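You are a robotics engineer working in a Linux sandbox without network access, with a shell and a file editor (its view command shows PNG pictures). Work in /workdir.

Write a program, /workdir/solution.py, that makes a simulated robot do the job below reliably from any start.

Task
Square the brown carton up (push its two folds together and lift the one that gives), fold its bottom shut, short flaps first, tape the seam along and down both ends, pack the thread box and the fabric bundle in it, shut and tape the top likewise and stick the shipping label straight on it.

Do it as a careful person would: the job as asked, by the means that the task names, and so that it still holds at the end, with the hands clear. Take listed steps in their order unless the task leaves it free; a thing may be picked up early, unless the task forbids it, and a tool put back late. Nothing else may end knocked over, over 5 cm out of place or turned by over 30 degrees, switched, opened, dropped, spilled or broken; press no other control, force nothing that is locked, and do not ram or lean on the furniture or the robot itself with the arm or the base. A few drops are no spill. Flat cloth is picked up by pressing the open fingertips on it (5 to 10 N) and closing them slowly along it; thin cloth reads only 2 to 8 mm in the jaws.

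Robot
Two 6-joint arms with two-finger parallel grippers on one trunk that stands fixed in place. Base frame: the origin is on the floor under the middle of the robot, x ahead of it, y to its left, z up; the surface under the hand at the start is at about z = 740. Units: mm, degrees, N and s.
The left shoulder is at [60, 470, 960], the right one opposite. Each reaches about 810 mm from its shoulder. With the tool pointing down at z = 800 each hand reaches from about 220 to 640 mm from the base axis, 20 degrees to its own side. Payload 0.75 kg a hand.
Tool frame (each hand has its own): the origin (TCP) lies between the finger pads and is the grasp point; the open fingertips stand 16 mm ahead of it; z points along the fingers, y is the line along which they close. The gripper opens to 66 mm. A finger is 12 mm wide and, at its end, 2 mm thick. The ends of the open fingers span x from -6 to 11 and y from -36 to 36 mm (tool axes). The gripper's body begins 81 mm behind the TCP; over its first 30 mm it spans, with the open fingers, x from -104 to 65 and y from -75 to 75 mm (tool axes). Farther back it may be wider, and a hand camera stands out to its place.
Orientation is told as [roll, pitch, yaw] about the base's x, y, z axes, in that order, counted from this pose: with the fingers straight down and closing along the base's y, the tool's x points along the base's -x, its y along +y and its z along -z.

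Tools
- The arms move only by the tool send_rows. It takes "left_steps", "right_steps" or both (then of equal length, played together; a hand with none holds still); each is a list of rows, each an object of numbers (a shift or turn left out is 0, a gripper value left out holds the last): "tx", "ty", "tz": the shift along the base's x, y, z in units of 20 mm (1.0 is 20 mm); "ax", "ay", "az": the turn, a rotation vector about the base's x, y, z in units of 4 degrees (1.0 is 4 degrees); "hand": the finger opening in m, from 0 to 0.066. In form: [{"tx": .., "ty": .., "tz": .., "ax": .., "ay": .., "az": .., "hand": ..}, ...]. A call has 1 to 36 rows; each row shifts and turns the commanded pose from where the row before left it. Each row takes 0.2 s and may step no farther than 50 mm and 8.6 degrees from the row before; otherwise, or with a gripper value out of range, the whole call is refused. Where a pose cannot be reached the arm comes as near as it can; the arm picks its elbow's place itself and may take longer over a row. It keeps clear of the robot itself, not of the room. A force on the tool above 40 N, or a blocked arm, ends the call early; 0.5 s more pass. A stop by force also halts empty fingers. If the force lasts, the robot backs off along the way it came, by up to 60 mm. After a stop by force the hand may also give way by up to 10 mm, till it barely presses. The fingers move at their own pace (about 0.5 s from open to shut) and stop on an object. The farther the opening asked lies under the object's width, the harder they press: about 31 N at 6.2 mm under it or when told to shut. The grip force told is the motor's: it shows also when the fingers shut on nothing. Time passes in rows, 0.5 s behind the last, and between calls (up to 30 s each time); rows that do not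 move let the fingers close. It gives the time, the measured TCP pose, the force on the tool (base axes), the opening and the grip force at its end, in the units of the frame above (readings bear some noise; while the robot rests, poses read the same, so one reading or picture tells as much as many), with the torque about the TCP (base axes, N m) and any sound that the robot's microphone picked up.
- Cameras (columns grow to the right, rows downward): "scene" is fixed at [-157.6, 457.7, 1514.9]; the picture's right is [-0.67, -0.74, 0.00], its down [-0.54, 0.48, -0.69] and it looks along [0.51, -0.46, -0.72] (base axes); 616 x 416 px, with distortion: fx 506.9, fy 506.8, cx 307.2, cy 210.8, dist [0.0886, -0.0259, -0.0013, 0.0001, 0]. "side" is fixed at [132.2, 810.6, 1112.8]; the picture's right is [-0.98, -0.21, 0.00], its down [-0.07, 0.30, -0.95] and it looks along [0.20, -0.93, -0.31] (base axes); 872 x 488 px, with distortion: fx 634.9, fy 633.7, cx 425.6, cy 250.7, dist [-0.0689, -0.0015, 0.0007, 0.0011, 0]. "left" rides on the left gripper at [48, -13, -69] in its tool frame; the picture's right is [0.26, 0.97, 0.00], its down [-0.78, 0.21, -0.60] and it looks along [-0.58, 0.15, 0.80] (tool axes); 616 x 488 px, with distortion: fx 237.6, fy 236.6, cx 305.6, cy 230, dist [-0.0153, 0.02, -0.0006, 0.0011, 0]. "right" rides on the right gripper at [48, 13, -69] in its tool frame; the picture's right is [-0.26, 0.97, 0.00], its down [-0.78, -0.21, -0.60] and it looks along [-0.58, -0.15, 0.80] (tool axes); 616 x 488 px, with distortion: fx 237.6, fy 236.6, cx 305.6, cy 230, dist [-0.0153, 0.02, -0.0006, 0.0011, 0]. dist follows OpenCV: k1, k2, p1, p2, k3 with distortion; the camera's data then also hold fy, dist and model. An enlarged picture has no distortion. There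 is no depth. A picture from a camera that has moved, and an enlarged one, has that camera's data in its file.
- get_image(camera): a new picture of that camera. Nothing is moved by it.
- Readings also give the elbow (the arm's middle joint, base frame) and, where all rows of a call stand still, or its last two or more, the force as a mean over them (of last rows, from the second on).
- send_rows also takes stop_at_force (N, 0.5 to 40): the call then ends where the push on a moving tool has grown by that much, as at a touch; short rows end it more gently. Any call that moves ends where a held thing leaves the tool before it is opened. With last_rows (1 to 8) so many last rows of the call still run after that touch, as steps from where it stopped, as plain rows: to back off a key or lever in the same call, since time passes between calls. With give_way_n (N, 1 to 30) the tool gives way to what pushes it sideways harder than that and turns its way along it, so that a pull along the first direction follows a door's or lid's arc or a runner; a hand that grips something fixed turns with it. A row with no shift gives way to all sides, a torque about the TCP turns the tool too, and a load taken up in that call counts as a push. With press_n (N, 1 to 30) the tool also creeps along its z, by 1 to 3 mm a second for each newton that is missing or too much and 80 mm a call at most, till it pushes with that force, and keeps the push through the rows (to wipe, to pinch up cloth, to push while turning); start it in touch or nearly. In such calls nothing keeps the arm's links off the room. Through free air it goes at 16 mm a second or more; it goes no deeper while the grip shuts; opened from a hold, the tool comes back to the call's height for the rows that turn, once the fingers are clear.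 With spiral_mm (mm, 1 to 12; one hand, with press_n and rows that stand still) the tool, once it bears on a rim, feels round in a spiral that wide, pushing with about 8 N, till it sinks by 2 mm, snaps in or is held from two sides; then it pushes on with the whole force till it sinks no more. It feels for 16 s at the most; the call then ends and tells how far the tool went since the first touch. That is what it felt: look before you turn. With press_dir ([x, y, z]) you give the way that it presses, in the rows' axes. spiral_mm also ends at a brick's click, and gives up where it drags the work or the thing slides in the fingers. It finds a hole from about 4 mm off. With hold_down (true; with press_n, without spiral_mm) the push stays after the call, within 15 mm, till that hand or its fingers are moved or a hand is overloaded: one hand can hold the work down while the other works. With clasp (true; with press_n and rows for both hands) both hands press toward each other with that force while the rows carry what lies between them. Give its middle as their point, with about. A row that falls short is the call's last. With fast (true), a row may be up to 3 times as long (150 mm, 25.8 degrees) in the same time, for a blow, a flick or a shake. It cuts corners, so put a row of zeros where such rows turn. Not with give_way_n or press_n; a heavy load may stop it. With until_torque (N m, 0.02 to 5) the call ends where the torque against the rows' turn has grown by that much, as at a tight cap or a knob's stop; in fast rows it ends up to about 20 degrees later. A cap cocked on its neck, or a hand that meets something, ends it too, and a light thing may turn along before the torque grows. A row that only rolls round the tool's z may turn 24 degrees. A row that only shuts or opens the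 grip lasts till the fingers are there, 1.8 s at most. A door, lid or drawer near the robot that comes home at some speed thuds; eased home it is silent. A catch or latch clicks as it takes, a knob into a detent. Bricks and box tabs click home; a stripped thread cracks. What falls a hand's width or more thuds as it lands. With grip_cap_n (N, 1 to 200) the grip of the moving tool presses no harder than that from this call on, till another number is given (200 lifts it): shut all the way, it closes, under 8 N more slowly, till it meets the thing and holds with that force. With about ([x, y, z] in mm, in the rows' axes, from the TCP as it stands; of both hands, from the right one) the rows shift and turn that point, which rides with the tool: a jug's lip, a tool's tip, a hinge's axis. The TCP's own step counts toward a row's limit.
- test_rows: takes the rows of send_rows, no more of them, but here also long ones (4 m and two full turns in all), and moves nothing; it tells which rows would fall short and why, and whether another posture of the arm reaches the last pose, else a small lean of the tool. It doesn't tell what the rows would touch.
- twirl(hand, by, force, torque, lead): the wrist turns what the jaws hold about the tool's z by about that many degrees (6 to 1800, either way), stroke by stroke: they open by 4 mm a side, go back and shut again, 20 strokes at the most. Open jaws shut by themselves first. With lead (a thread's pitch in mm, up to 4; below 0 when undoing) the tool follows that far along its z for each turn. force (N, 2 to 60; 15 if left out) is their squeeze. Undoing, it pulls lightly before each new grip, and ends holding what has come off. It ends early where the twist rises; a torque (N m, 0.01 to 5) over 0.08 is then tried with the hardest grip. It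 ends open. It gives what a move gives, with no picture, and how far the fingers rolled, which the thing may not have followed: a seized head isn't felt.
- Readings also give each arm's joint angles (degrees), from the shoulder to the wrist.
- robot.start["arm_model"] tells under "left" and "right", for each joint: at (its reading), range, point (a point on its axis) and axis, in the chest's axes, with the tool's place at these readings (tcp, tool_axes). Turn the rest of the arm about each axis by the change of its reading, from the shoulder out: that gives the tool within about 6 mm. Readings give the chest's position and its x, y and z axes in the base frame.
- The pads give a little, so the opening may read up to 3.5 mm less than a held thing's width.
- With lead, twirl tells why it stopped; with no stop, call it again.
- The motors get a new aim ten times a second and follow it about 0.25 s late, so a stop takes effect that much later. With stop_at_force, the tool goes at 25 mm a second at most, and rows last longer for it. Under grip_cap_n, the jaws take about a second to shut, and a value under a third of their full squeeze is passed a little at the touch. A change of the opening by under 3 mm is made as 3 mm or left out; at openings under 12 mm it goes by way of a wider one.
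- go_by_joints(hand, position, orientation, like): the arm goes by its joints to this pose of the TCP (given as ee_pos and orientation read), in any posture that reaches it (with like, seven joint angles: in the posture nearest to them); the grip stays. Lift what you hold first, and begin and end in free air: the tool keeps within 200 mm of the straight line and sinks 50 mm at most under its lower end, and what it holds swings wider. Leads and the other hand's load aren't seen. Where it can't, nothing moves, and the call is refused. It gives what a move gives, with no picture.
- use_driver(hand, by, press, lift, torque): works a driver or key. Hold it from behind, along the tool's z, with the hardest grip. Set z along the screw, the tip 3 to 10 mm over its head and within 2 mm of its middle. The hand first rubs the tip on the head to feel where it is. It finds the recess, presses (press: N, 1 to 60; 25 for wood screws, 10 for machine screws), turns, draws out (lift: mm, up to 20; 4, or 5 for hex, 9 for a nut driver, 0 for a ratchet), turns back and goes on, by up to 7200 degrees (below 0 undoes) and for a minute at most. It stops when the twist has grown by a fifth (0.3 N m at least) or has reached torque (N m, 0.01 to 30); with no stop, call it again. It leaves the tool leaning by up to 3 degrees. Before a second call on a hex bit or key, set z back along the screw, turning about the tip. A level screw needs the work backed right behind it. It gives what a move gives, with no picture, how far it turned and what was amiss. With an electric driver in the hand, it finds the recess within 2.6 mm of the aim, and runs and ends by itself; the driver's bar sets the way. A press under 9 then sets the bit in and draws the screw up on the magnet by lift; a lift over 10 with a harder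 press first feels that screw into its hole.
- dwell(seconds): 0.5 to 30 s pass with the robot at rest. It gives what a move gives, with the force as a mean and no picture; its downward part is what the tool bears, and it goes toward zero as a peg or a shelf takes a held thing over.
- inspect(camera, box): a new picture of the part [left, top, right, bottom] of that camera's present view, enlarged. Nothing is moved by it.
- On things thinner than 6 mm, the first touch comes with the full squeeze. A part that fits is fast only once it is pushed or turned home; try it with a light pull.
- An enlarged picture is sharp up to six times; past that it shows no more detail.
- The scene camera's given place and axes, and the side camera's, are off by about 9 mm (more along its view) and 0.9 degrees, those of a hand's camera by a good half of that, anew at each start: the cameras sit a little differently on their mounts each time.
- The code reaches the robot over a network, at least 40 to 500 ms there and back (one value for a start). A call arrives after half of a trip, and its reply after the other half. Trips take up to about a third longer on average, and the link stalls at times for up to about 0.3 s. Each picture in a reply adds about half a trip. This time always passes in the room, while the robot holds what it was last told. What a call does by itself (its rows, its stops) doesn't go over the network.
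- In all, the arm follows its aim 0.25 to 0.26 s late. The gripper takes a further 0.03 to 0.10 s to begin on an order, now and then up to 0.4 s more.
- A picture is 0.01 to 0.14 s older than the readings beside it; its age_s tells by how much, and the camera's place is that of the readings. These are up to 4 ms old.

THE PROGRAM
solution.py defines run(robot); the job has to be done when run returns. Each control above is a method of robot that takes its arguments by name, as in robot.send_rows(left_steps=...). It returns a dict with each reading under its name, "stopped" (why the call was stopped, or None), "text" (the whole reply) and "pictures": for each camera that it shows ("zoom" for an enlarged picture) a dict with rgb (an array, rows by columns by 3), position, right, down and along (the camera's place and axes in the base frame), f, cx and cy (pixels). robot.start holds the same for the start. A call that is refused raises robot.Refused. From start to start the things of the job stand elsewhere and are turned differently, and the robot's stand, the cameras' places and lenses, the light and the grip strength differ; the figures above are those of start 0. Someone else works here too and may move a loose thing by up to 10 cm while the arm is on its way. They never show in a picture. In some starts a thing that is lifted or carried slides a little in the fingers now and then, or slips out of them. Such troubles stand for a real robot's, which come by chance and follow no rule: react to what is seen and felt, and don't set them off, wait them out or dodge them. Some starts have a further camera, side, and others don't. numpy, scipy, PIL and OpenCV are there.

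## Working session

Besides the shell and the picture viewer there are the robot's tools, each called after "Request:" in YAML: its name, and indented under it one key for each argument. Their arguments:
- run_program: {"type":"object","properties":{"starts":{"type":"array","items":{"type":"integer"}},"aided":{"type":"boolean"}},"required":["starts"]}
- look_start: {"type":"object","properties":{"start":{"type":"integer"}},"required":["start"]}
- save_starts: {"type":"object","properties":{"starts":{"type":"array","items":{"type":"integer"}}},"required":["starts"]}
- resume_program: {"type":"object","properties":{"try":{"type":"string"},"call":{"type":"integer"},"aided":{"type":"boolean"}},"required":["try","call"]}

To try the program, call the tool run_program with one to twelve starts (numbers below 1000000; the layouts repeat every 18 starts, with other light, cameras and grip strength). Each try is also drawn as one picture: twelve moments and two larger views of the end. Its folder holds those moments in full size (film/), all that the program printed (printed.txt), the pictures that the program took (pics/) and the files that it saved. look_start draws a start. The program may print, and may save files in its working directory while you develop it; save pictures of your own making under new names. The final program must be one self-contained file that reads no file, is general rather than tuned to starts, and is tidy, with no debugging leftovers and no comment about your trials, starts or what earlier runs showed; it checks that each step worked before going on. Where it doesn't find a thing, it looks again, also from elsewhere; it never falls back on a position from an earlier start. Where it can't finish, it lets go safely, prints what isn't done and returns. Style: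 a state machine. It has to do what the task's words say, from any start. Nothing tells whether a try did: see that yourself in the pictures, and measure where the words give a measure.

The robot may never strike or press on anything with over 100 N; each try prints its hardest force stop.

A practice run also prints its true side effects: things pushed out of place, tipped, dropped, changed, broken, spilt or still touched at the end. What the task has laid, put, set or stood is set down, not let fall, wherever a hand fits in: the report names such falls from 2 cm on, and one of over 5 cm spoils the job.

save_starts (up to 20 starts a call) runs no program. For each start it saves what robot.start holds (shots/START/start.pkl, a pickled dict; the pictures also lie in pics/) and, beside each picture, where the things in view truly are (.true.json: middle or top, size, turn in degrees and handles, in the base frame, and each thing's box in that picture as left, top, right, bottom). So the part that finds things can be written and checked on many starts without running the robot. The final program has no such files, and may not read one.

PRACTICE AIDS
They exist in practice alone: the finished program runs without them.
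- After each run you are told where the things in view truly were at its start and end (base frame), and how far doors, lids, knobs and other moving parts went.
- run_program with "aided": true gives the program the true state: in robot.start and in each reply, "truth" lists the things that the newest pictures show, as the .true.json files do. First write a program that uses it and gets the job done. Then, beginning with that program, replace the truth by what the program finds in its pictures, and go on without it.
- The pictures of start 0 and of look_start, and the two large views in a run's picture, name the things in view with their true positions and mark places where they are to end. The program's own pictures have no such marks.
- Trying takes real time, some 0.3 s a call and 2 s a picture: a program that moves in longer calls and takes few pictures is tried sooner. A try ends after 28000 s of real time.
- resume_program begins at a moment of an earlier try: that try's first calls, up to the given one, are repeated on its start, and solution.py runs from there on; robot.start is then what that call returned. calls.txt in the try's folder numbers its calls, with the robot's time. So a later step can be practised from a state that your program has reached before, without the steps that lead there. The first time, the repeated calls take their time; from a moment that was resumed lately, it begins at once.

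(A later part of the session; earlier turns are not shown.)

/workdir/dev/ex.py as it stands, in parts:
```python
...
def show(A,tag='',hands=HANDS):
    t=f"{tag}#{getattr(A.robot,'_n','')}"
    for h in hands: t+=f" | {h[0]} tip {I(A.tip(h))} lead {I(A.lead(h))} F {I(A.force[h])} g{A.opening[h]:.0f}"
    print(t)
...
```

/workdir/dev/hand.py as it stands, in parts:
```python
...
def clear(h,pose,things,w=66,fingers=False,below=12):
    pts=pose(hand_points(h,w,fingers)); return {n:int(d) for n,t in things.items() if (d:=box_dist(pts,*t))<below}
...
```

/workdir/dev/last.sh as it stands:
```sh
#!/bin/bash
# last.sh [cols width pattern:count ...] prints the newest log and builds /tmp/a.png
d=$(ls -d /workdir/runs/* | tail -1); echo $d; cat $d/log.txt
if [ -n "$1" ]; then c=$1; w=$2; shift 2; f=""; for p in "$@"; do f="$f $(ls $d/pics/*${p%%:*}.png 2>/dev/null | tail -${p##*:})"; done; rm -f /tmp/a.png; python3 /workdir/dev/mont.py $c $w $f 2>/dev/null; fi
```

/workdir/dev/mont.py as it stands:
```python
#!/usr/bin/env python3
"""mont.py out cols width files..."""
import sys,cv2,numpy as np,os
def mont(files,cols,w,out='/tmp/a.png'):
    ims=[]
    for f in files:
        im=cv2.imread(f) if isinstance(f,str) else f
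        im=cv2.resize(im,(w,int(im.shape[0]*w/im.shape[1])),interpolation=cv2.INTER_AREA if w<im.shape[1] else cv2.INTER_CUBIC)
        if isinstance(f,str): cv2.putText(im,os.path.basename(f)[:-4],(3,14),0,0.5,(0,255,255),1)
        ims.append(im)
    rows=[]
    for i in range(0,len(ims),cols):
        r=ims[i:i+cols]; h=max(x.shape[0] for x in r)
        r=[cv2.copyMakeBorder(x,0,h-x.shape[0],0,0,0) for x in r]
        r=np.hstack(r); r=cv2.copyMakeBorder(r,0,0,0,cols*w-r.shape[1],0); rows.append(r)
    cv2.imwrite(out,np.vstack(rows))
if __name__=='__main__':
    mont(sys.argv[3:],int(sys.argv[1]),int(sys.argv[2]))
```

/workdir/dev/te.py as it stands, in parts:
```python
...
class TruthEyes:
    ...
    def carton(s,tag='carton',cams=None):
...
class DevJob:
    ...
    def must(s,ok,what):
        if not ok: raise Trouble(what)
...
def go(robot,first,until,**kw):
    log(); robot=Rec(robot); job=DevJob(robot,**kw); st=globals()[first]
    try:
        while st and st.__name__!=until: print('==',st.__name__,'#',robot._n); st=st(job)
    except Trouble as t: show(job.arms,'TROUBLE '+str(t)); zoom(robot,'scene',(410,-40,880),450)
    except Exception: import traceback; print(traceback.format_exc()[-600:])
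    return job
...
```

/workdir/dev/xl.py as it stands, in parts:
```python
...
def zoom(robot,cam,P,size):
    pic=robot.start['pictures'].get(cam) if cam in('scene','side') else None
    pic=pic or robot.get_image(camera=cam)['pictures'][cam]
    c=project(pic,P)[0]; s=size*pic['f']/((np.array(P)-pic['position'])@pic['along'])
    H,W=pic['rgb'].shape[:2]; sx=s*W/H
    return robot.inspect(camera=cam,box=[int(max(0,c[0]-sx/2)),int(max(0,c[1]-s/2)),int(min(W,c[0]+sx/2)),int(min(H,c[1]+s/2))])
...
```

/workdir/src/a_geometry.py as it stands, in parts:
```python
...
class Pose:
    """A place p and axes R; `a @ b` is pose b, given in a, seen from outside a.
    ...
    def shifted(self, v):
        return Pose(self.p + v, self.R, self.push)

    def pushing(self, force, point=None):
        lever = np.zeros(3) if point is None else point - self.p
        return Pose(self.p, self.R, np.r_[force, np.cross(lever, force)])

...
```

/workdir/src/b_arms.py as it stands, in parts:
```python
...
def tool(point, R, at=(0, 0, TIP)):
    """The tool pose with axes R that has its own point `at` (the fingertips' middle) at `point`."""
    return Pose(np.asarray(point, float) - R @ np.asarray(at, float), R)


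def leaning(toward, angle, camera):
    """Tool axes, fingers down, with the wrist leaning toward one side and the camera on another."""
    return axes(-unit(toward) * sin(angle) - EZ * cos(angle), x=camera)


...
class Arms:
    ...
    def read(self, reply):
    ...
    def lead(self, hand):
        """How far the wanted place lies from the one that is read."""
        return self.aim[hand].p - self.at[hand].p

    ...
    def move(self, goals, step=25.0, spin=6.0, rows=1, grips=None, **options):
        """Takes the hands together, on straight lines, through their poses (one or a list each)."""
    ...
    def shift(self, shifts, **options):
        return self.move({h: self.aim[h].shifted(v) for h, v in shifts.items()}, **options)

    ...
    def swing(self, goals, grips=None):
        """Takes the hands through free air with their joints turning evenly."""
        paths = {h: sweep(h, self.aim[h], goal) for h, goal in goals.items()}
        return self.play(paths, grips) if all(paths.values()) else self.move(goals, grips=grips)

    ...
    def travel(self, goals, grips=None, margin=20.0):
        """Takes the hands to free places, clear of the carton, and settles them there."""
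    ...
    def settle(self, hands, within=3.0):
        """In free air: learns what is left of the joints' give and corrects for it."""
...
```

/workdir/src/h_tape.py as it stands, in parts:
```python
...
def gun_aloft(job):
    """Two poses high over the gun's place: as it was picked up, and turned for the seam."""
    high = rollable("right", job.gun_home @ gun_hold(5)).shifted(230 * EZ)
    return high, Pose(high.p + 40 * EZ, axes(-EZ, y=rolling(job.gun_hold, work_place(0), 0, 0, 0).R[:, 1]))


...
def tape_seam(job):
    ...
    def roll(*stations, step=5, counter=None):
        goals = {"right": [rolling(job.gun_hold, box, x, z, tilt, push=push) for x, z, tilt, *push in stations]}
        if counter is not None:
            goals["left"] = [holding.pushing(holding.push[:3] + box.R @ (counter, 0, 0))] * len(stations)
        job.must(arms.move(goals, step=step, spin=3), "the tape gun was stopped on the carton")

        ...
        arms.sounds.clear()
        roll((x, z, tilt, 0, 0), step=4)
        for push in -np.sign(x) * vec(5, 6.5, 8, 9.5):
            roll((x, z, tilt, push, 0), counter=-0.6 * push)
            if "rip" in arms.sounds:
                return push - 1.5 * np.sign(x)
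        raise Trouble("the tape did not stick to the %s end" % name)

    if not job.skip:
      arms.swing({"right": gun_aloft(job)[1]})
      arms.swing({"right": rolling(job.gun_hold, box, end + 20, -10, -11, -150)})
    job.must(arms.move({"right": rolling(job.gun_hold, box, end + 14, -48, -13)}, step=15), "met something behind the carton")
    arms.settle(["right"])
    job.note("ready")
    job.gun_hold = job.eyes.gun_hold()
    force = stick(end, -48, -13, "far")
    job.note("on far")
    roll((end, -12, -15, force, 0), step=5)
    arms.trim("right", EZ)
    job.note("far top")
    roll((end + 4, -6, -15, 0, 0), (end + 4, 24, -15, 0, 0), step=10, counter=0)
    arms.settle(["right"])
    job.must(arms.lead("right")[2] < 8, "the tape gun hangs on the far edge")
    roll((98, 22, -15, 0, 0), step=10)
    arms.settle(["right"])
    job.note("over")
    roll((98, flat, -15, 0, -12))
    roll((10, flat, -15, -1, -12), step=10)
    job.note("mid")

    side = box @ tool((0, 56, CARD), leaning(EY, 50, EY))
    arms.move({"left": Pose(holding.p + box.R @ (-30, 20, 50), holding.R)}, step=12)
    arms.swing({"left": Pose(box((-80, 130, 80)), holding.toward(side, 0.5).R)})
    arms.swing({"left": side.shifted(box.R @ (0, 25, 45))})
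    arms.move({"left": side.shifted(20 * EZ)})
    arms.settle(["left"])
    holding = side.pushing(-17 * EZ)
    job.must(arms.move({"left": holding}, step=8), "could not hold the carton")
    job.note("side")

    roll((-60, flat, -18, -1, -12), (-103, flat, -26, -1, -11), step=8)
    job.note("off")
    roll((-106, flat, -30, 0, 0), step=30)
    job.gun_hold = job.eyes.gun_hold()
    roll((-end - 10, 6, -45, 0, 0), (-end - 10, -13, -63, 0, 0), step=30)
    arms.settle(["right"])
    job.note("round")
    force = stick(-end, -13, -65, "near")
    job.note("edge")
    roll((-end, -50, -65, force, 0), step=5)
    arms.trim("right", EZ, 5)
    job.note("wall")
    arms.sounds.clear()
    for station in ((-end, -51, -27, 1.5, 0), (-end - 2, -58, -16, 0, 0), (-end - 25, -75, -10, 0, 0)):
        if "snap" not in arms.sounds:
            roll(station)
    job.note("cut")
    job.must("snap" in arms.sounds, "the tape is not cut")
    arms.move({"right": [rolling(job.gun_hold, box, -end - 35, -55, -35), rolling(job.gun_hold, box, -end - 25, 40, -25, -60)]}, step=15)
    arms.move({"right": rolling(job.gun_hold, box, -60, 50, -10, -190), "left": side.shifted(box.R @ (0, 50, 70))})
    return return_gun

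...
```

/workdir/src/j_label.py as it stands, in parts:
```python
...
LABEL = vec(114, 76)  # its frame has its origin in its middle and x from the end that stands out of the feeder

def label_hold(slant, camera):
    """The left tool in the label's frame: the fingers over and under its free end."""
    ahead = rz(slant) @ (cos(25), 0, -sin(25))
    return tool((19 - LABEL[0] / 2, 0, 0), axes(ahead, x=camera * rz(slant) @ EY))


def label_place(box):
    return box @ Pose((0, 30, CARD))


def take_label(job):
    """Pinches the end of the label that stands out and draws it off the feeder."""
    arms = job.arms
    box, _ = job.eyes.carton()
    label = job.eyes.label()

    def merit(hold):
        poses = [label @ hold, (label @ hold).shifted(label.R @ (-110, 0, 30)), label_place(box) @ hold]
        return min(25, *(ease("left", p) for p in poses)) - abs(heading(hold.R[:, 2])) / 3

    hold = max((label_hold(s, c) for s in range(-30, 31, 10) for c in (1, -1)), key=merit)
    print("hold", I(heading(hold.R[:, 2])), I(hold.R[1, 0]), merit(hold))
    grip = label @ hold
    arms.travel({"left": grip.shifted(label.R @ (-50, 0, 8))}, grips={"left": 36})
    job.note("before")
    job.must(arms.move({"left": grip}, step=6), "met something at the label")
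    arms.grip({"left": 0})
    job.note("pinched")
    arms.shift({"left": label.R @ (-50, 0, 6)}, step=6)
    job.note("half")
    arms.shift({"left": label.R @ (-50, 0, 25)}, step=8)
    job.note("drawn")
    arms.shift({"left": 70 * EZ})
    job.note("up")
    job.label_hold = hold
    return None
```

Request:
resume_program:
  try: "059_start0"
  call: 295
  aided: true

```text
start 0: the program ran to its end; ended at 581 s after 63 calls; force stops 0; side effects: none; picture: runs/067_start0/film.png
truly, at the start (base frame, mm): brown carton middle [345.0, 10.0, 742.0], turned -90.0 degrees; thread box middle [261.0, 295.0, 762.0], turned -78.0 degrees; brown carton inside top [300.0, 10.0, 818.0], turned -90.0 degrees; fabric bundle middle [465.0, -490.0, 759.0], turned 2.0 degrees; shipping label middle [485.0, 275.0, 815.0], turned -90.0 degrees; label feeder middle [511.0, 275.0, 777.0], turned -90.0 degrees; brown carton back wall middle [345.0, -140.0, 751.0], turned to 178.0 degrees (shut 90.0, open 0.0); brown carton back bottom flap middle [256.0, -140.0, 751.0], turned to 0.0 degrees (shut 90.0, open 0.0); brown carton back top flap middle [434.0, -140.0, 751.0], turned to 0.0 degrees (shut 90.0, open 0.0); brown carton left top flap middle [430.0, 40.0, 748.0], turned to 0.0 degrees (shut 90.0, open 0.0); brown carton front bottom flap middle [256.0, 10.0, 742.0], turned to 0.0 degrees (shut 90.0, open 0.0); brown carton left wall middle [345.0, 40.0, 748.0], turned to 2.0 degrees (shut 90.0, open 0.0); brown carton front top flap middle [434.0, 10.0, 742.0], turned to 0.0 degrees (shut 90.0, open 0.0); brown carton left bottom flap middle [260.0, 40.0, 748.0], turned to 0.0 degrees (shut 90.0, open 0.0); red tape gun middle [374.0,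 -366.0, 769.0], turned 10.0 degrees; leaflet middle [704.0, -65.0, 873.0], turned -90.0 degrees
truly, at the end (base frame, mm): brown carton middle [389.0, -101.0, 792.0], turned 158.0 degrees; thread box middle [395.0, -72.0, 769.0], turned -21.0 degrees; brown carton inside top [418.0, -30.0, 748.0], turned 158.0 degrees; fabric bundle middle [430.0, 11.0, 766.0], turned -23.0 degrees; shipping label middle [485.0, 275.0, 815.0], turned -90.0 degrees; brown carton back top flap middle [427.0, 8.0, 843.0], turned to 90.3 degrees (shut 90.0, open 0.0); brown carton back wall middle [442.0, 43.0, 792.0], turned to 92.2 degrees (shut 90.0, open 0.0); red tape gun middle [379.0, -364.0, 769.0], turned 9.0 degrees; brown carton right top flap middle [352.0, -2.0, 839.0], turned to 90.0 degrees (shut 90.0, open 0.0); brown carton left top flap middle [479.0, -56.0, 839.0], turned to 90.0 degrees (shut 90.0, open 0.0); brown carton front top flap middle [403.0, -66.0, 843.0], turned to 90.3 degrees (shut 90.0, open 0.0); brown carton back bottom flap middle [427.0, 8.0, 742.0], turned to 90.0 degrees (shut 90.0, open 0.0); brown carton left wall middle [514.0, -69.0, 792.0], turned to 87.8 degrees (shut 90.0, open 0.0); brown carton right wall middle [316.0, 11.0, 792.0], turned to 87.8 degrees (shut 90.0, open 0.0); brown carton right bottom flap middle [352.0, -2.0, 745.0], turned to 89.7 degrees (shut 90.0, open 0.0); brown carton left bottom flap middle [479.0, -56.0, 745.0], turned to 89.7 degrees (shut 90.0, open 0.0)
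truly, parts that move: brown carton back wall turns from 90 (shut) to 0 (open) degrees: 178 at the start, 92.1 to 178 on the way, 92.2 at the end; brown carton back bottom flap turns from 90 (shut) to 0 (open) degrees: 0 at the start, 0 to 90.1 on the way, 90 at the end; brown carton back top flap turns from 90 (shut) to 0 (open) degrees: 0 at the start, -20.9 to 90.3 on the way, 90.3 at the end; brown carton left top flap turns from 90 (shut) to 0 (open) degrees: 0 at the start, 0 to 109 on the way, 90 at the end; brown carton front bottom flap turns from 90 (shut) to 0 (open) degrees: 0 at the start, 0 to 90 on the way, 90 at the end; brown carton left wall turns from 90 (shut) to 0 (open) degrees: 2 at the start, 2 to 87.9 on the way, 87.8 at the end; brown carton front top flap turns from 90 (shut) to 0 (open) degrees: 0 at the start, -32.4 to 90.3 on the way, 90.3 at the end; brown carton left bottom flap turns from 90 (shut) to 0 (open) degrees: 0 at the start, 0 to 89.7 on the way, 89.7 at the end
```

```bash
cd /workdir; dev/last.sh 3 430 zoom:2 right:3 | grep -v '^   T  ' | cut -c1-160
```

```text
/workdir/runs/067_start0
aim restored 1.2
== take_gun # 0
gripped#6 | l tip 361 -23 845 lead 1 3 4 F 0 -1 16 g66 | r tip 330 -392 756 lead 0 1 2 F 5 0 7 g22
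     gun  roller 520 -398 769 x 99 14 0 z 0 1 100 tilt 0 tcp in gun -48 -17 3 alpha 5 twist 1
       roller in H 235 -303 -77
up#9 | l tip 361 -23 845 lead 2 4 4 F 0 -1 17 g66 | r tip 329 -390 986 lead 1 -1 2 F -2 0 -11 g22
     gun  roller 461 -408 856 x 65 8 -76 z 75 11 65 tilt 49 tcp in gun -55 -17 -3 alpha 54 twist 1
== tape_seam # 12
   T carton 416 -29 842 yaw -22 tilt 0 far=90 left=90 near=90 right=90 wall 88
ready#17 | l tip 360 -23 845 lead 2 4 4 F 0 0 18 g66 | r tip 534 -65 984 lead 2 1 1 F -16 -12 -7 g22
     gun  roller 539 -74 792 x 20 -6 -98 z -36 -93 -2 tilt 91 tcp in gun -61 -18 -1 alpha 55 twist 1
  !! 22 ['heardrip']
on far#22 | l tip 365 -19 845 lead -3 0 4 F 2 -8 19 g66 | r tip 518 -60 986 lead 3 -1 3 F 20 11 -3 g22
     gun  roller 526 -77 794 x 22 -11 -97 z -41 -91 1 tilt 90 tcp in gun -62 -17 -2 alpha 54 twist -3
       roller in H 120 -3 -52
  !! 24 ['heardrip']
far top#25 | l tip 365 -19 845 lead -3 -1 4 F 0 -3 18 g66 | r tip 510 -55 1026 lead 4 -3 -1 F 5 -4 -13 g23
over#30 | l tip 360 -21 845 lead 2 2 4 F 1 -2 20 g66 | r tip 496 -51 1058 lead -1 1 1 F 18 17 2 g22
  !! 31 ['heardrip']
  !! 32 ['heardrip, rip']
mid#32 | l tip 360 -21 845 lead 2 2 5 F 0 -2 20 g66 | r tip 410 -19 1049 lead 2 3 -1 F 10 11 11 g22
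side#37 | l tip 437 22 850 lead 0 1 -4 F -7 5 25 g66 | r tip 408 -20 1050 lead 4 3 -1 F 6 6 6 g22
  !! 38 ['heardrip, rip, rip']
off#38 | l tip 437 22 850 lead 0 1 -4 F -3 3 28 g66 | r tip 273 37 1040 lead 1 2 2 F 0 -13 2 g22
     gun  roller 319 8 865 x 46 -18 -87 z -37 -93 0 tilt 90 tcp in gun -64 -20 -1 alpha 54 twist 0
round#44 | l tip 436 21 850 lead 0 1 -4 F -2 1 26 g66 | r tip 152 89 950 lead 1 -1 0 F 4 -17 -3 g22
  !! 46 ['heardrip']
edge#46 | l tip 433 21 850 lead 3 2 -4 F -2 1 25 g66 | r tip 160 85 945 lead -2 1 -1 F -4 0 -1 g22
     gun  roller 303 19 830 x 83 -32 -46 z -34 -94 3 tilt 88 tcp in gun -64 -21 -1 alpha 56 twist 5
       roller in H -122 2 -16
  !! 48 ['heardrip']
wall#48 | l tip 432 20 849 lead 4 3 -4 F 3 -1 27 g66 | r tip 163 85 910 lead -4 1 -3 F -8 3 1 g23
     gun  roller 303 18 794 x 82 -32 -47 z -34 -94 4 tilt 87 tcp in gun -64 -22 -1 alpha 56 twist 6
       roller in H -122 1 -52
  !! 50 ['heardsnap, rip, snap']
cut#50 | l tip 431 20 849 lead 5 3 -4 F 1 -1 28 g66 | r tip 232 58 967 lead -1 -1 5 F -4 20 -6 g23
== return_gun # 52
over#55 | l tip 457 70 918 lead -2 -1 -3 F 5 -4 -5 g66 | r tip 397 -380 913 lead 1 -1 2 F -11 -2 -5 g22
down#57 | l tip 457 70 920 lead -2 -1 -5 F 6 -5 -3 g66 | r tip 327 -390 759 lead -3 -3 -3 F 2 -1 15 g22
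laid#59 | l tip 458 70 922 lead -2 -1 -6 F 7 -3 -3 g66 | r tip 316 -392 882 lead 2 -2 3 F -1 -1 -9 g50
```

View /tmp/a.png

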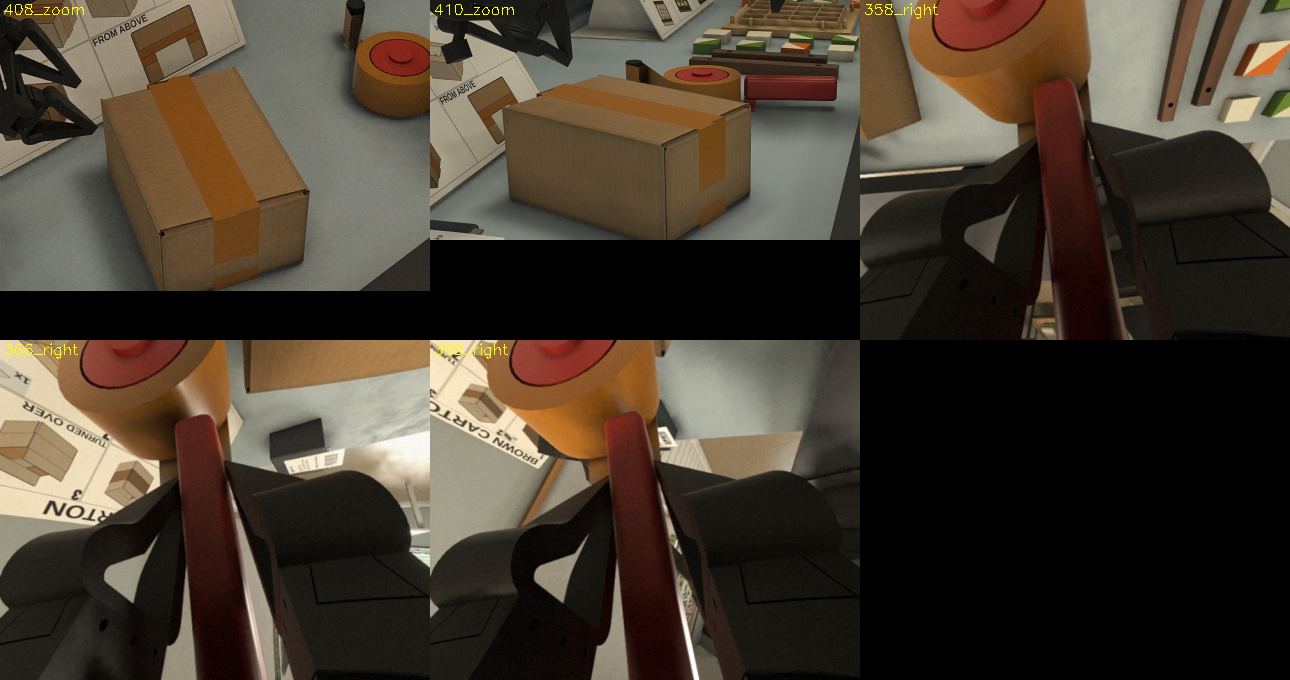

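```bash
cd /workdir
python3 - <<'EOF'
s=open('src/h_tape.py').read()
s=s.replace('((-end, -50, -35, 4, 0), (-end, -56, -22, 3, 0), (-end - 25, -75, -10, 0, 0))','((-end, -51, -27, 1.5, 0), (-end - 2, -58, -16, 0, 0), (-end - 25, -75, -10, 0, 0))')
open('src/h_tape.py','w').write(s)
EOF
cat > solution.py <<'EOF'
exec(open('/workdir/dev/ex.py').read())
def run(robot):
    def note(s,tag):
        show(s.arms,tag,('left',))
        if tag in('before','pinched'): s.robot.get_image(camera='left')
        if tag in('pinched','half','drawn','up'):
            o=zoom(s.robot,'side',s.arms.tip('left')+(40,0,-10),170); print([ (t['centre'],t['yaw'],t['tilt']) for t in o.get('truth',[]) if 'shipping' in t['name']])
    DevJob.note=note
    job=go(robot,'take_label','x',end='top')
    job.robot.get_image(camera='left')
EOF
```

```text
(no output)
```

Request:
resume_program:
  try: "067_start0"
  call: 354
  aided: true

```text
start 0: the program ran to its end; ended at 602 s after 22 calls; force stops 0; side effects: mo label is still touched; picture: runs/068_start0/film.png
truly, at the start (base frame, mm): brown carton middle [345.0, 10.0, 742.0], turned -90.0 degrees; thread box middle [261.0, 295.0, 762.0], turned -78.0 degrees; brown carton inside top [300.0, 10.0, 818.0], turned -90.0 degrees; fabric bundle middle [465.0, -490.0, 759.0], turned 2.0 degrees; shipping label middle [485.0, 275.0, 815.0], turned -90.0 degrees; label feeder middle [511.0, 275.0, 777.0], turned -90.0 degrees; brown carton back wall middle [345.0, -140.0, 751.0], turned to 178.0 degrees (shut 90.0, open 0.0); brown carton back bottom flap middle [256.0, -140.0, 751.0], turned to 0.0 degrees (shut 90.0, open 0.0); brown carton back top flap middle [434.0, -140.0, 751.0], turned to 0.0 degrees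 (shut 90.0, open 0.0); brown carton left top flap middle [430.0, 40.0, 748.0], turned to 0.0 degrees (shut 90.0, open 0.0); brown carton front bottom flap middle [256.0, 10.0, 742.0], turned to 0.0 degrees (shut 90.0, open 0.0); brown carton left wall middle [345.0, 40.0, 748.0], turned to 2.0 degrees (shut 90.0, open 0.0); brown carton front top flap middle [434.0, 10.0, 742.0], turned to 0.0 degrees (shut 90.0, open 0.0); brown carton left bottom flap middle [260.0, 40.0, 748.0], turned to 0.0 degrees (shut 90.0, open 0.0); red tape gun middle [374.0, -366.0, 769.0], turned 10.0 degrees; leaflet middle [704.0, -65.0, 873.0], turned -90.0 degrees
truly, at the end (base frame, mm): brown carton middle [389.0, -101.0, 792.0], turned 158.0 degrees; thread box middle [396.0, -72.0, 769.0], turned -21.0 degrees; shipping label middle [375.0, 276.0, 886.0], turned -92.0 degrees; label feeder middle [511.0, 275.0, 777.0], turned -90.0 degrees; brown carton front top flap middle [400.0, -74.0, 867.0], turned to 50.3 degrees (shut 90.0, open 0.0); brown carton back top flap middle [430.0, 15.0, 866.0], turned to 53.0 degrees (shut 90.0, open 0.0); brown carton back wall middle [442.0, 43.0, 792.0], turned to 92.2 degrees (shut 90.0, open 0.0); brown carton right top flap middle [352.0, -2.0, 840.0], turned to 88.7 degrees (shut 90.0, open 0.0); brown carton right wall middle [317.0, 11.0, 792.0], turned to 87.8 degrees (shut 90.0, open 0.0); brown carton left top flap middle [479.0, -56.0, 840.0], turned to 88.6 degrees (shut 90.0, open 0.0); brown carton right bottom flap middle [352.0, -2.0, 745.0], turned to 89.7 degrees (shut 90.0, open 0.0); brown carton back bottom flap middle [428.0, 8.0, 742.0], turned to 90.0 degrees (shut 90.0, open 0.0); red tape gun middle [373.0,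 -365.0, 769.0], turned 10.0 degrees; brown carton left wall middle [514.0, -69.0, 792.0], turned to 87.8 degrees (shut 90.0, open 0.0)
truly, parts that move: brown carton back wall turns from 90 (shut) to 0 (open) degrees: 178 at the start, 92.1 to 178 on the way, 92.2 at the end; brown carton back bottom flap turns from 90 (shut) to 0 (open) degrees: 0 at the start, 0 to 90 on the way, 90 at the end; brown carton back top flap turns from 90 (shut) to 0 (open) degrees: 0 at the start, 0 to 90.3 on the way, 53 at the end; brown carton left top flap turns from 90 (shut) to 0 (open) degrees: 0 at the start, 0 to 90 on the way, 88.6 at the end; brown carton front bottom flap turns from 90 (shut) to 0 (open) degrees: 0 at the start, 0 to 0 on the way, 0 at the end; brown carton left wall turns from 90 (shut) to 0 (open) degrees: 2 at the start, 2 to 87.9 on the way, 87.8 at the end; brown carton front top flap turns from 90 (shut) to 0 (open) degrees: 0 at the start, 0 to 90.3 on the way, 50.3 at the end; brown carton left bottom flap turns from 90 (shut) to 0 (open) degrees: 0 at the start, 0 to 89.7 on the way, 89.7 at the end
```

```bash
cd /workdir; dev/last.sh 3 430 zoom:4 left:3 | cut -c1-160
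```

```text
/workdir/runs/068_start0
aim restored 0.8
== take_label # 0
   T carton 416 -29 842 yaw -22 tilt 0 far=89 left=53 near=89 right=50 wall 88
hold 0 1 25.0
before#6 | l tip 396 273 823 lead 1 2 0 F -4 5 7 g36
pinched#9 | l tip 449 274 819 lead -2 1 -4 F -16 7 16 g1
[([486.0, 275.0, 821.0], -91.0, 0)]
half#13 | l tip 397 275 819 lead 0 0 2 F 6 -6 -10 g0
[([435.0, 275.0, 819.0], -92.0, 7)]
drawn#16 | l tip 347 275 842 lead 0 0 4 F 4 -6 -10 g0
[([375.0, 276.0, 818.0], -92.0, 40)]
up#19 | l tip 346 274 912 lead 1 1 4 F -1 0 -9 g0
[([375.0, 276.0, 886.0], -92.0, 40)]
```

View /tmp/a.png

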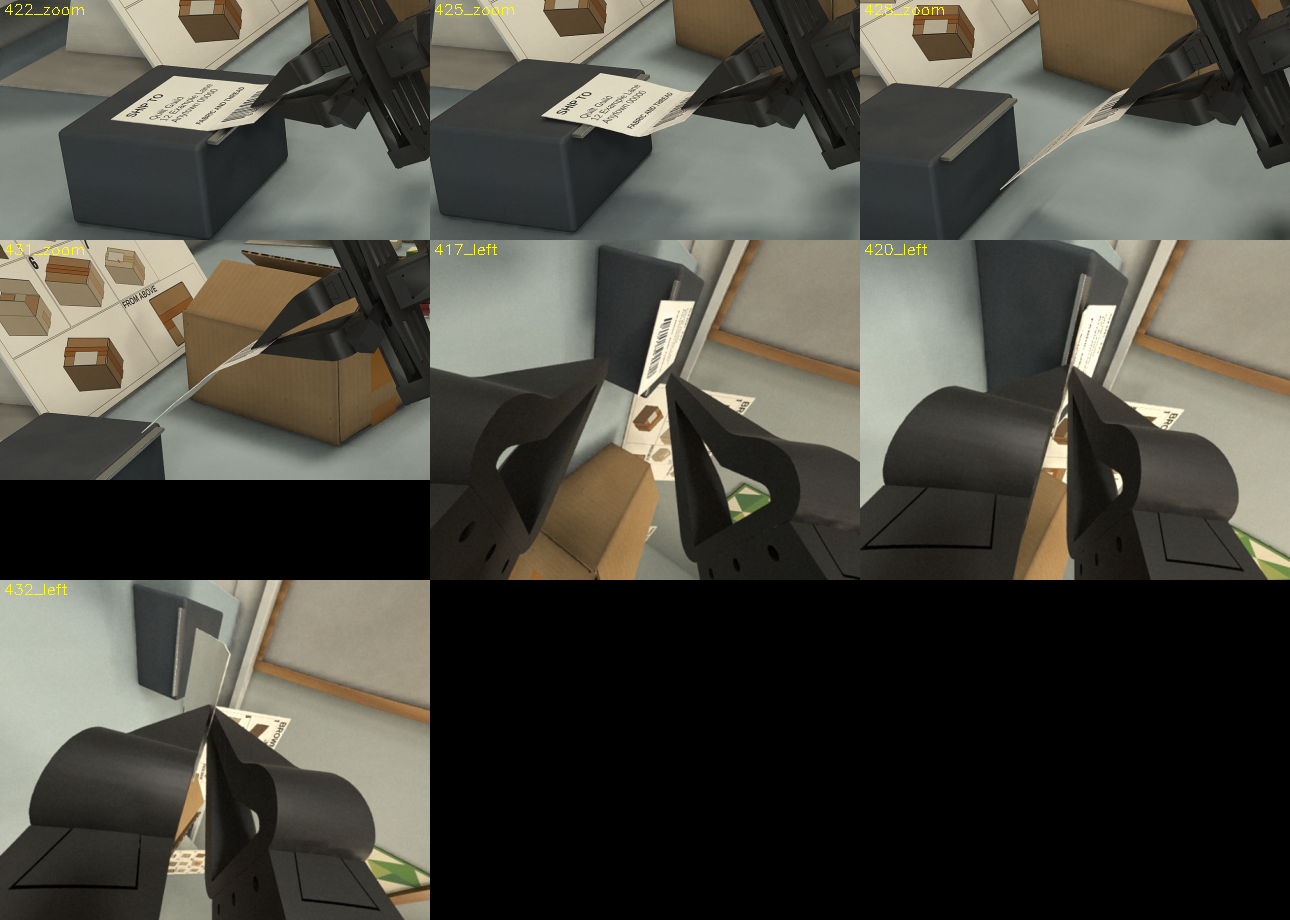

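```bash
cd /workdir; ls runs/068_start0/film runs/068_start0/pics | head -50; python3 - <<'EOF'
from PIL import Image
import glob
f=sorted(glob.glob('/workdir/runs/068_start0/pics/*scene.png'))[0]; g=sorted(glob.glob('/workdir/runs/068_start0/pics/*side.png'))[0]
a=Image.open(f).crop((170,80,400,290)).resize((690,630),Image.LANCZOS); b=Image.open(g).crop((130,180,400,420)).resize((708,630),Image.LANCZOS)
c=Image.new('RGB',(1398,630)); c.paste(a,(0,0)); c.paste(b,(690,0)); c.save('/tmp/a.png')
EOF
```

```text
runs/068_start0/film:
00_481s.png
01_509s.png
02_509s.png
03_536s.png
04_536s.png
05_564s.png
06_564s.png
07_581s.png
08_581s.png
09_587s.png
10_587s.png
11_602s.png

runs/068_start0/pics:
411_scene.json
411_scene.png
412_side.json
412_side.png
415_scene.json
415_scene.png
417_left.json
417_left.png
420_left.json
420_left.png
421_side.json
421_side.png
422_zoom.json
422_zoom.png
424_side.json
424_side.png
425_zoom.json
425_zoom.png
427_side.json
427_side.png
428_zoom.json
428_zoom.png
430_side.json
430_side.png
431_zoom.json
431_zoom.png
432_left.json
432_left.png
```

View /tmp/a.png

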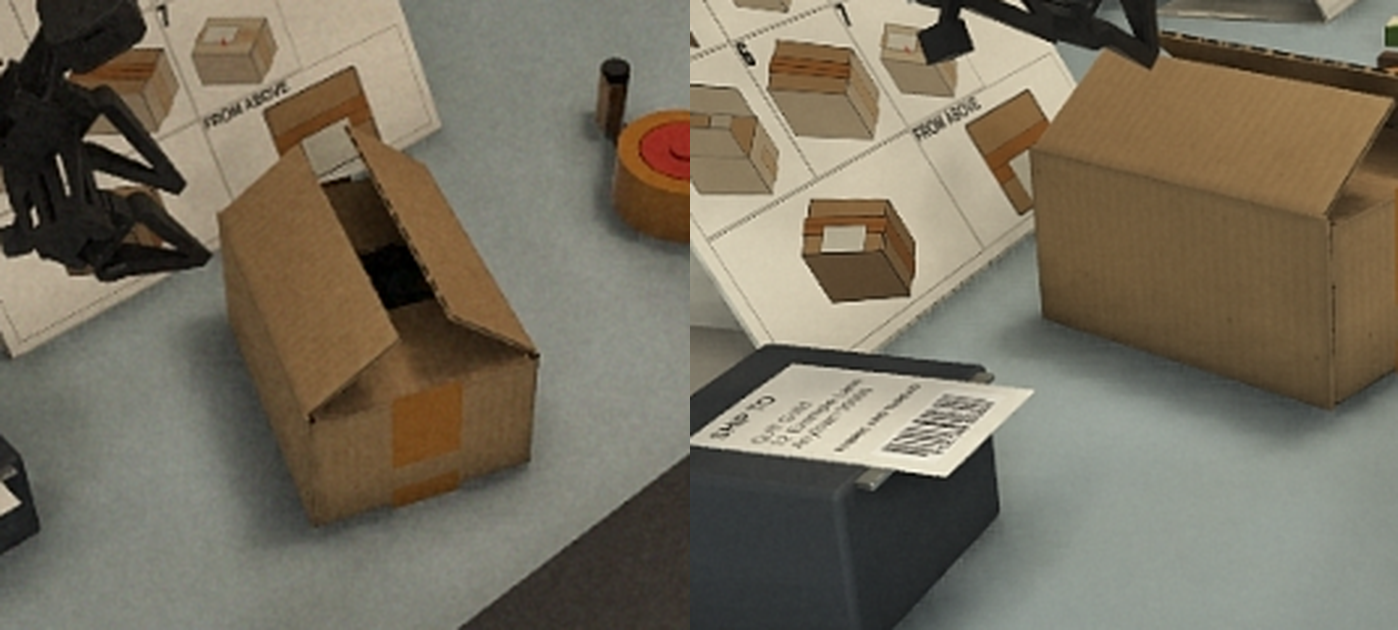

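```bash
cd /workdir; python3 - <<'EOF'
from PIL import Image
c=Image.new('RGB',(1380,840))
for j,r in enumerate(('067','068')):
  import glob
  fs=sorted(glob.glob(f'/workdir/runs/{r}_start0/film/*.png')); print([f.split('/')[-1] for f in fs])
  sel=[fs[3],fs[5],fs[7]] if r=='068' else [fs[4],fs[7],fs[9]]
  for i,f in enumerate(sel):
    a=Image.open(f); s=a.size[0]/616
    c.paste(a.crop([int(v*s) for v in (170,80,400,290)]).resize((460,420),Image.LANCZOS),(460*i,420*j))
c.save('/tmp/a.png')
EOF
```

```text
['00_430s.png', '01_456s.png', '02_481s.png', '03_494s.png', '04_499s.png', '05_500s.png', '06_512s.png', '07_541s.png', '08_542s.png', '09_549s.png', '10_580s.png', '11_581s.png']
['00_481s.png', '01_509s.png', '02_509s.png', '03_536s.png', '04_536s.png', '05_564s.png', '06_564s.png', '07_581s.png', '08_581s.png', '09_587s.png', '10_587s.png', '11_602s.png']
```

View /tmp/a.png

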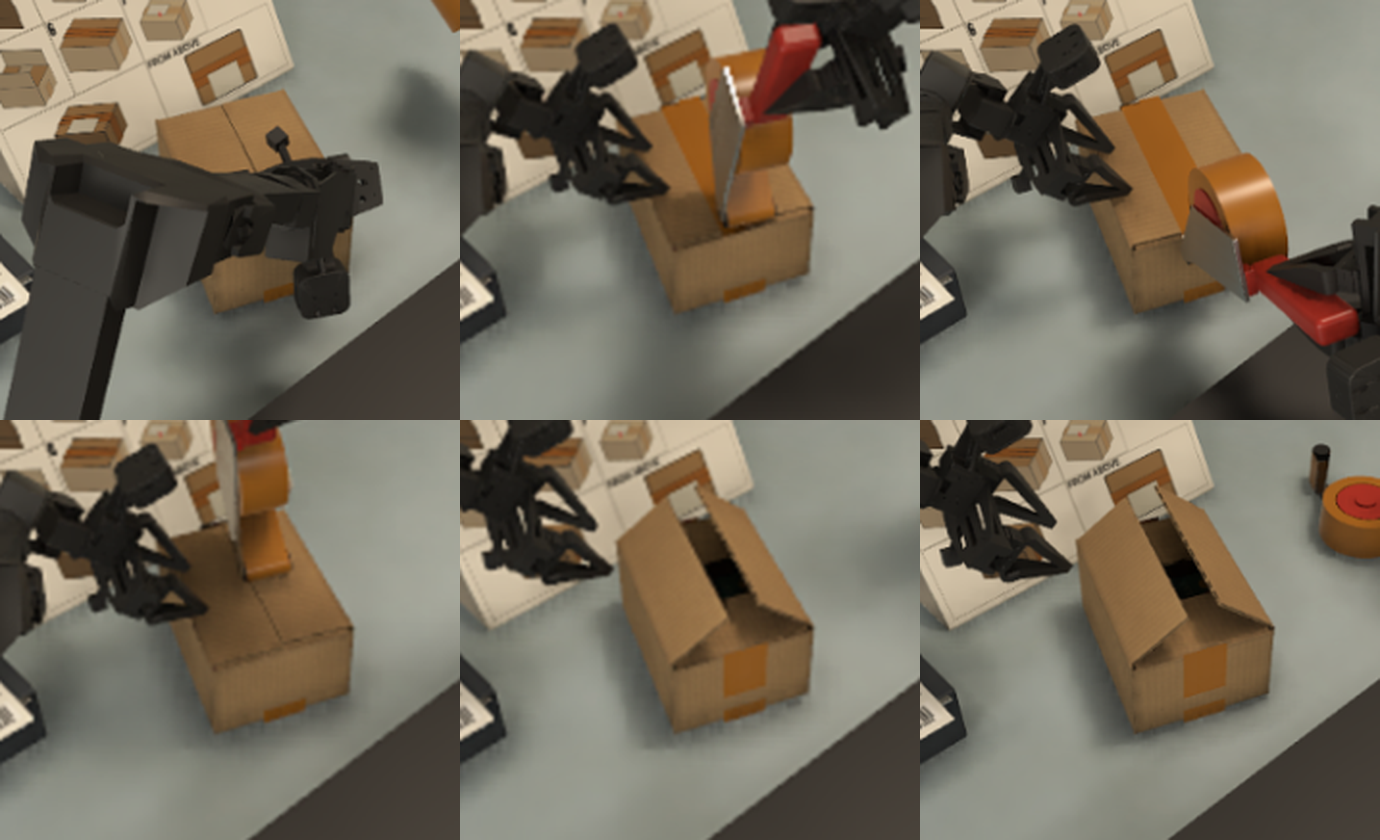

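```bash
cd /workdir
python3 - <<'EOF'
s=open('src/h_tape.py').read()
old=s[s.index('    roll((98, flat, -15, 0, -12))'):s.index('    job.note("mid")')]
new='''    roll((98, flat, -15, 0, -12))
    flat -= np.clip(arms.lead("right")[2], 0, 12)
    along((60, flat, -15, -1, -12.5), (10, flat, -15, -1, -12.5))
'''
s=s.replace(old,new)
s=s.replace('    roll((-60, flat, -18, -1, -12), (-103, flat, -26, -1, -11), step=8)\n','    along((-60, flat, -18, -1, -12.5), (-103, flat, -26, -1, -12))\n')
s=s.replace('''    if not job.skip:
      arms.swing({"right": gun_aloft(job)[1]})
      arms.swing(''','''    def along(*stations):
        arms.sounds.clear()
        roll(*stations, step=9)
        job.must("rip" in arms.sounds and "snap" not in arms.sounds, "the tape did not stick along the seam")

    arms.swing({"right": gun_aloft(job)[1]})
    arms.swing(''')
open('src/h_tape.py','w').write(s)
s=open('src/j_label.py').read()
s=s.replace('tool((19 - LABEL[0] / 2','tool((PINCH - LABEL[0] / 2').replace('''

def label_hold''','''PINCH = 14.0          # so much of it is between the fingers


def label_hold''',1)
s=s.replace('''    job.label_hold = hold
    return None
''','''    job.label_hold = hold
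    return stick_label


def stick_label(job):
    """Lays the label down from its far end, holds it there while the left fingers leave it, and wipes it on."""
    arms = job.arms
    box, _ = job.eyes.carton("held")
    place, hold = label_place(box), job.label_hold
    free = LABEL[0] - PINCH

    def lowered(angle):
        """The label, stuck at its far end, rising to the fingers at this angle."""
        return (place @ hold).shifted(place.R @ (free * (1 - cos(angle)), 0, free * sin(angle) + 2))

    def finger(x, height=0.0, push=0.0):
        return (place @ tool((x, 0, height), leaning(-EY, 0, -EX))).pushing(-push * EZ)

    arms.move({"left": Pose(np.r_[arms.aim["left"].p[:2], lowered(42).p[2] + 45], arms.aim["left"].R)})
    arms.move({"left": lowered(42).shifted(30 * EZ)})
    arms.settle(["left"])
    job.note("over")
    job.must(arms.move({"left": [lowered(a) for a in (42, 34, 26, 18, 11, 5)]}, step=7), "could not lay the label down")
    job.note("laid")
    arms.travel({"right": finger(42, 30)}, grips={"right": 40})
    job.must(arms.move({"right": [finger(42), finger(42, 0, 7), finger(5, 0, 7)]}, step=8), "could not press the label")
    job.note("pressed")
    arms.move({"left": lowered(5).shifted(7 * EZ)}, rows=4, grips={"left": 14})
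    job.note("opened")
    arms.shift({"left": place.R @ (-35, 0, 3)}, step=5)
    job.note("out")
    arms.shift({"left": place.R @ (-40, 70, 70)})
    arms.move({"right": [finger(-53, 0, 7), finger(-53), finger(-53, 15)]}, step=8)
    job.note("wiped")
    arms.move({"right": finger(53, 15)}, grips={"right": 8})
    arms.move({"right": [finger(53), finger(53, 0, 7), finger(-53, 0, 7), finger(-53), finger(-53, 30)]}, step=10)
    arms.shift({"right": (0, -80, 70)})
    job.note("done")
    return None
''')
open('src/j_label.py','w').write(s)
EOF
cat > solution.py <<'EOF'
exec(open('/workdir/dev/ex.py').read())
def run(robot):
    job=go(robot,'take_gun','take_label',end='top')
    def note(s,tag):
        show(s.arms,tag)
        if tag in('over','laid','pressed','opened','out','wiped','done'):
            o=zoom(s.robot,'side',vec(420,0,865),150); print([ (t['centre'],t['yaw'],t['tilt']) for t in o.get('truth',[]) if 'shipping' in t['name']])
    DevJob.note=note
    st=take_label
    try:
        while st: st=st(job)
    except Trouble as t: print('TROUBLE',t)
    zoom(job.robot,'scene',(410,-20,840),230)
EOF
```

```text
(no output)
```

Request:
resume_program:
  try: "059_start0"
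  call: 295
  aided: true

```text
start 0: the program ran to its end; ended at 610 s after 78 calls; force stops 0; side effects: mo label is still touched; picture: runs/069_start0/film.png
truly, at the start (base frame, mm): brown carton middle [345.0, 10.0, 742.0], turned -90.0 degrees; thread box middle [261.0, 295.0, 762.0], turned -78.0 degrees; brown carton inside top [300.0, 10.0, 818.0], turned -90.0 degrees; fabric bundle middle [465.0, -490.0, 759.0], turned 2.0 degrees; shipping label middle [485.0, 275.0, 815.0], turned -90.0 degrees; label feeder middle [511.0, 275.0, 777.0], turned -90.0 degrees; brown carton back wall middle [345.0, -140.0, 751.0], turned to 178.0 degrees (shut 90.0, open 0.0); brown carton back bottom flap middle [256.0, -140.0, 751.0], turned to 0.0 degrees (shut 90.0, open 0.0); brown carton back top flap middle [434.0, -140.0, 751.0], turned to 0.0 degrees (shut 90.0, open 0.0); brown carton left top flap middle [430.0, 40.0, 748.0], turned to 0.0 degrees (shut 90.0, open 0.0); brown carton front bottom flap middle [256.0, 10.0, 742.0], turned to 0.0 degrees (shut 90.0, open 0.0); brown carton left wall middle [345.0, 40.0, 748.0], turned to 2.0 degrees (shut 90.0, open 0.0); brown carton front top flap middle [434.0, 10.0, 742.0], turned to 0.0 degrees (shut 90.0, open 0.0); brown carton left bottom flap middle [260.0, 40.0, 748.0], turned to 0.0 degrees (shut 90.0, open 0.0); red tape gun middle [374.0, -366.0, 769.0], turned 10.0 degrees; leaflet middle [704.0, -65.0, 873.0], turned -90.0 degrees
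truly, at the end (base frame, mm): brown carton middle [389.0, -101.0, 792.0], turned 158.0 degrees; shipping label middle [426.0, -1.0, 855.0], turned -113.0 degrees; brown carton right top flap middle [352.0, -2.0, 839.0], turned to 90.0 degrees (shut 90.0, open 0.0); brown carton back top flap middle [427.0, 8.0, 843.0], turned to 90.3 degrees (shut 90.0, open 0.0); brown carton right wall middle [316.0, 11.0, 792.0], turned to 87.9 degrees (shut 90.0, open 0.0); brown carton front top flap middle [403.0, -66.0, 843.0], turned to 90.2 degrees (shut 90.0, open 0.0); brown carton back wall middle [442.0, 43.0, 792.0], turned to 92.1 degrees (shut 90.0, open 0.0); brown carton left top flap middle [478.0, -56.0, 839.0], turned to 90.0 degrees (shut 90.0, open 0.0); brown carton back bottom flap middle [427.0, 8.0, 742.0], turned to 90.0 degrees (shut 90.0, open 0.0); brown carton left bottom flap middle [478.0, -56.0, 745.0], turned to 89.7 degrees (shut 90.0, open 0.0); brown carton left wall middle [514.0, -69.0, 792.0], turned to 87.9 degrees (shut 90.0, open 0.0); label feeder middle [511.0, 275.0, 777.0], turned -90.0 degrees; leaflet middle [704.0, -65.0, 873.0], turned -90.0 degrees; red tape gun middle [378.0, -364.0, 769.0], turned 9.0 degrees
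truly, parts that move: brown carton back wall turns from 90 (shut) to 0 (open) degrees: 178 at the start, 92.1 to 178 on the way, 92.1 at the end; brown carton back bottom flap turns from 90 (shut) to 0 (open) degrees: 0 at the start, 0 to 90.1 on the way, 90 at the end; brown carton back top flap turns from 90 (shut) to 0 (open) degrees: 0 at the start, 0 to 90.3 on the way, 90.3 at the end; brown carton left top flap turns from 90 (shut) to 0 (open) degrees: 0 at the start, 0 to 90 on the way, 90 at the end; brown carton front bottom flap turns from 90 (shut) to 0 (open) degrees: 0 at the start, 0 to 90 on the way, 90 at the end; brown carton left wall turns from 90 (shut) to 0 (open) degrees: 2 at the start, 2 to 87.9 on the way, 87.9 at the end; brown carton front top flap turns from 90 (shut) to 0 (open) degrees: 0 at the start, 0 to 90.3 on the way, 90.2 at the end; brown carton left bottom flap turns from 90 (shut) to 0 (open) degrees: 0 at the start, 0 to 89.7 on the way, 89.7 at the end
```

```bash
cd /workdir; dev/last.sh 3 430 zoom:8 | cut -c1-150
```

```text
/workdir/runs/069_start0
aim restored 1.2
== take_gun # 0
gripped#6 | l tip 361 -23 845 lead 1 3 4 F 1 -1 17 g66 | r tip 329 -392 756 lead 0 1 2 F 3 2 7 g22
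up#8 | l tip 361 -23 845 lead 2 4 4 F 0 -1 17 g66 | r tip 328 -391 985 lead 1 0 3 F 1 0 -12 g22
     gun  roller 462 -407 854 x 65 9 -76 z 75 11 65 tilt 49 tcp in gun -56 -17 -3 alpha 54 twist 1
== tape_seam # 11
   T carton 416 -29 842 yaw -22 tilt 0 far=90 left=90 near=90 right=90 wall 88
ready#16 | l tip 360 -23 845 lead 2 4 5 F 0 0 17 g66 | r tip 533 -65 984 lead 2 1 1 F -15 -11 -7 g22
     gun  roller 536 -82 796 x 20 -9 -98 z -37 -93 1 tilt 89 tcp in gun -57 -19 -3 alpha 53 twist 0
  !! 21 ['heardrip']
on far#21 | l tip 364 -21 845 lead -2 1 4 F 2 -7 18 g66 | r tip 521 -58 983 lead 2 0 3 F 20 11 -3 g22
  !! 22 ['heardrip']
far top#23 | l tip 364 -20 845 lead -2 1 4 F 2 -5 19 g66 | r tip 512 -53 1022 lead 4 -3 -1 F 5 -3 -13 g23
over#28 | l tip 360 -21 845 lead 2 2 4 F 2 -3 19 g66 | r tip 494 -47 1055 lead 1 0 1 F 16 14 0 g22
  !! 29 ['heardrip']
  !! 30 ['heardrip, rip']
mid#30 | l tip 360 -21 845 lead 2 2 5 F 2 -3 19 g66 | r tip 413 -18 1045 lead 2 3 0 F 11 11 11 g22
side#35 | l tip 437 23 850 lead -1 0 -4 F -6 4 26 g66 | r tip 411 -18 1045 lead 3 3 0 F 6 6 6 g22
  !! 36 ['heardrip, rip, rip']
off#36 | l tip 437 22 850 lead -1 1 -4 F -6 3 25 g66 | r tip 275 39 1034 lead 1 2 4 F -1 -12 3 g22
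     gun  roller 319 8 866 x 47 -19 -86 z -37 -93 0 tilt 90 tcp in gun -57 -20 -4 alpha 53 twist 0
round#42 | l tip 437 22 850 lead 0 1 -4 F -3 4 27 g66 | r tip 159 89 948 lead 1 0 -1 F 2 -16 -2 g22
  !! 43 ['heardrip']
edge#44 | l tip 434 20 850 lead 3 3 -4 F 1 0 25 g66 | r tip 165 87 942 lead 0 0 -1 F -5 -1 -1 g22
  !! 45 ['heardrip']
wall#45 | l tip 433 20 850 lead 4 3 -4 F 2 -2 26 g66 | r tip 167 87 908 lead -2 0 -3 F -8 5 1 g23
  !! 46 ['heardsnap, rip, snap']
cut#46 | l tip 432 20 849 lead 5 3 -4 F -1 -1 27 g66 | r tip 257 52 977 lead 1 -3 -1 F -1 18 -2 g23
== return_gun # 48
over#51 | l tip 457 70 918 lead -2 -1 -3 F 4 -2 -5 g66 | r tip 397 -380 914 lead 2 -1 1 F -11 -2 -6 g22
down#53 | l tip 458 70 921 lead -2 -1 -5 F 5 -4 -3 g66 | r tip 326 -390 759 lead -2 -3 -3 F 2 -3 17 g22
laid#55 | l tip 458 70 922 lead -3 -1 -6 F 5 -4 -3 g66 | r tip 315 -392 883 lead 3 -2 3 F -1 -1 -9 g50
   T carton 416 -29 842 yaw -22 tilt 0 far=90 left=90 near=90 right=90 wall 88
hold 0 1 25.0
before#62 | l tip 392 274 823 lead 0 1 0 F -4 4 8 g36 | r tip 322 -177 1051 lead 0 0 -3 F 2 1 -4 g66
pinched#64 | l tip 443 275 817 lead -1 0 -2 F -14 6 13 g3 | r tip 322 -177 1052 lead -1 0 -4 F 2 2 -3 g66
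half#65 | l tip 392 276 819 lead -1 -1 2 F 5 -4 -10 g0 | r tip 322 -177 1052 lead -1 0 -5 F 3 2 -3 g66
drawn#66 | l tip 343 276 844 lead -1 -1 2 F 4 -6 -12 g0 | r tip 322 -177 1053 lead -1 0 -5 F 3 2 -3 g66
up#67 | l tip 341 275 912 lead 1 0 4 F 0 0 -9 g0 | r tip 322 -177 1053 lead -1 0 -6 F 3 2 -3 g66
   T held 416 -29 842 yaw -22 tilt 0 far=90 left=90 near=90 right=90 wall 88
over#71 | l tip 410 7 946 lead 1 -2 -1 F -6 9 2 g0 | r tip 322 -178 1054 lead -1 0 -6 F 3 3 -1 g66
[([442.0, -5.0, 920.0], -113.0, 39)]
laid#74 | l tip 387 15 857 lead 0 0 0 F 2 -2 6 g0 | r tip 322 -178 1054 lead -1 0 -7 F 3 2 -2 g66
[([426.0, -1.0, 855.0], -113.0, 4)]
TROUBLE the right hand cannot get there
```

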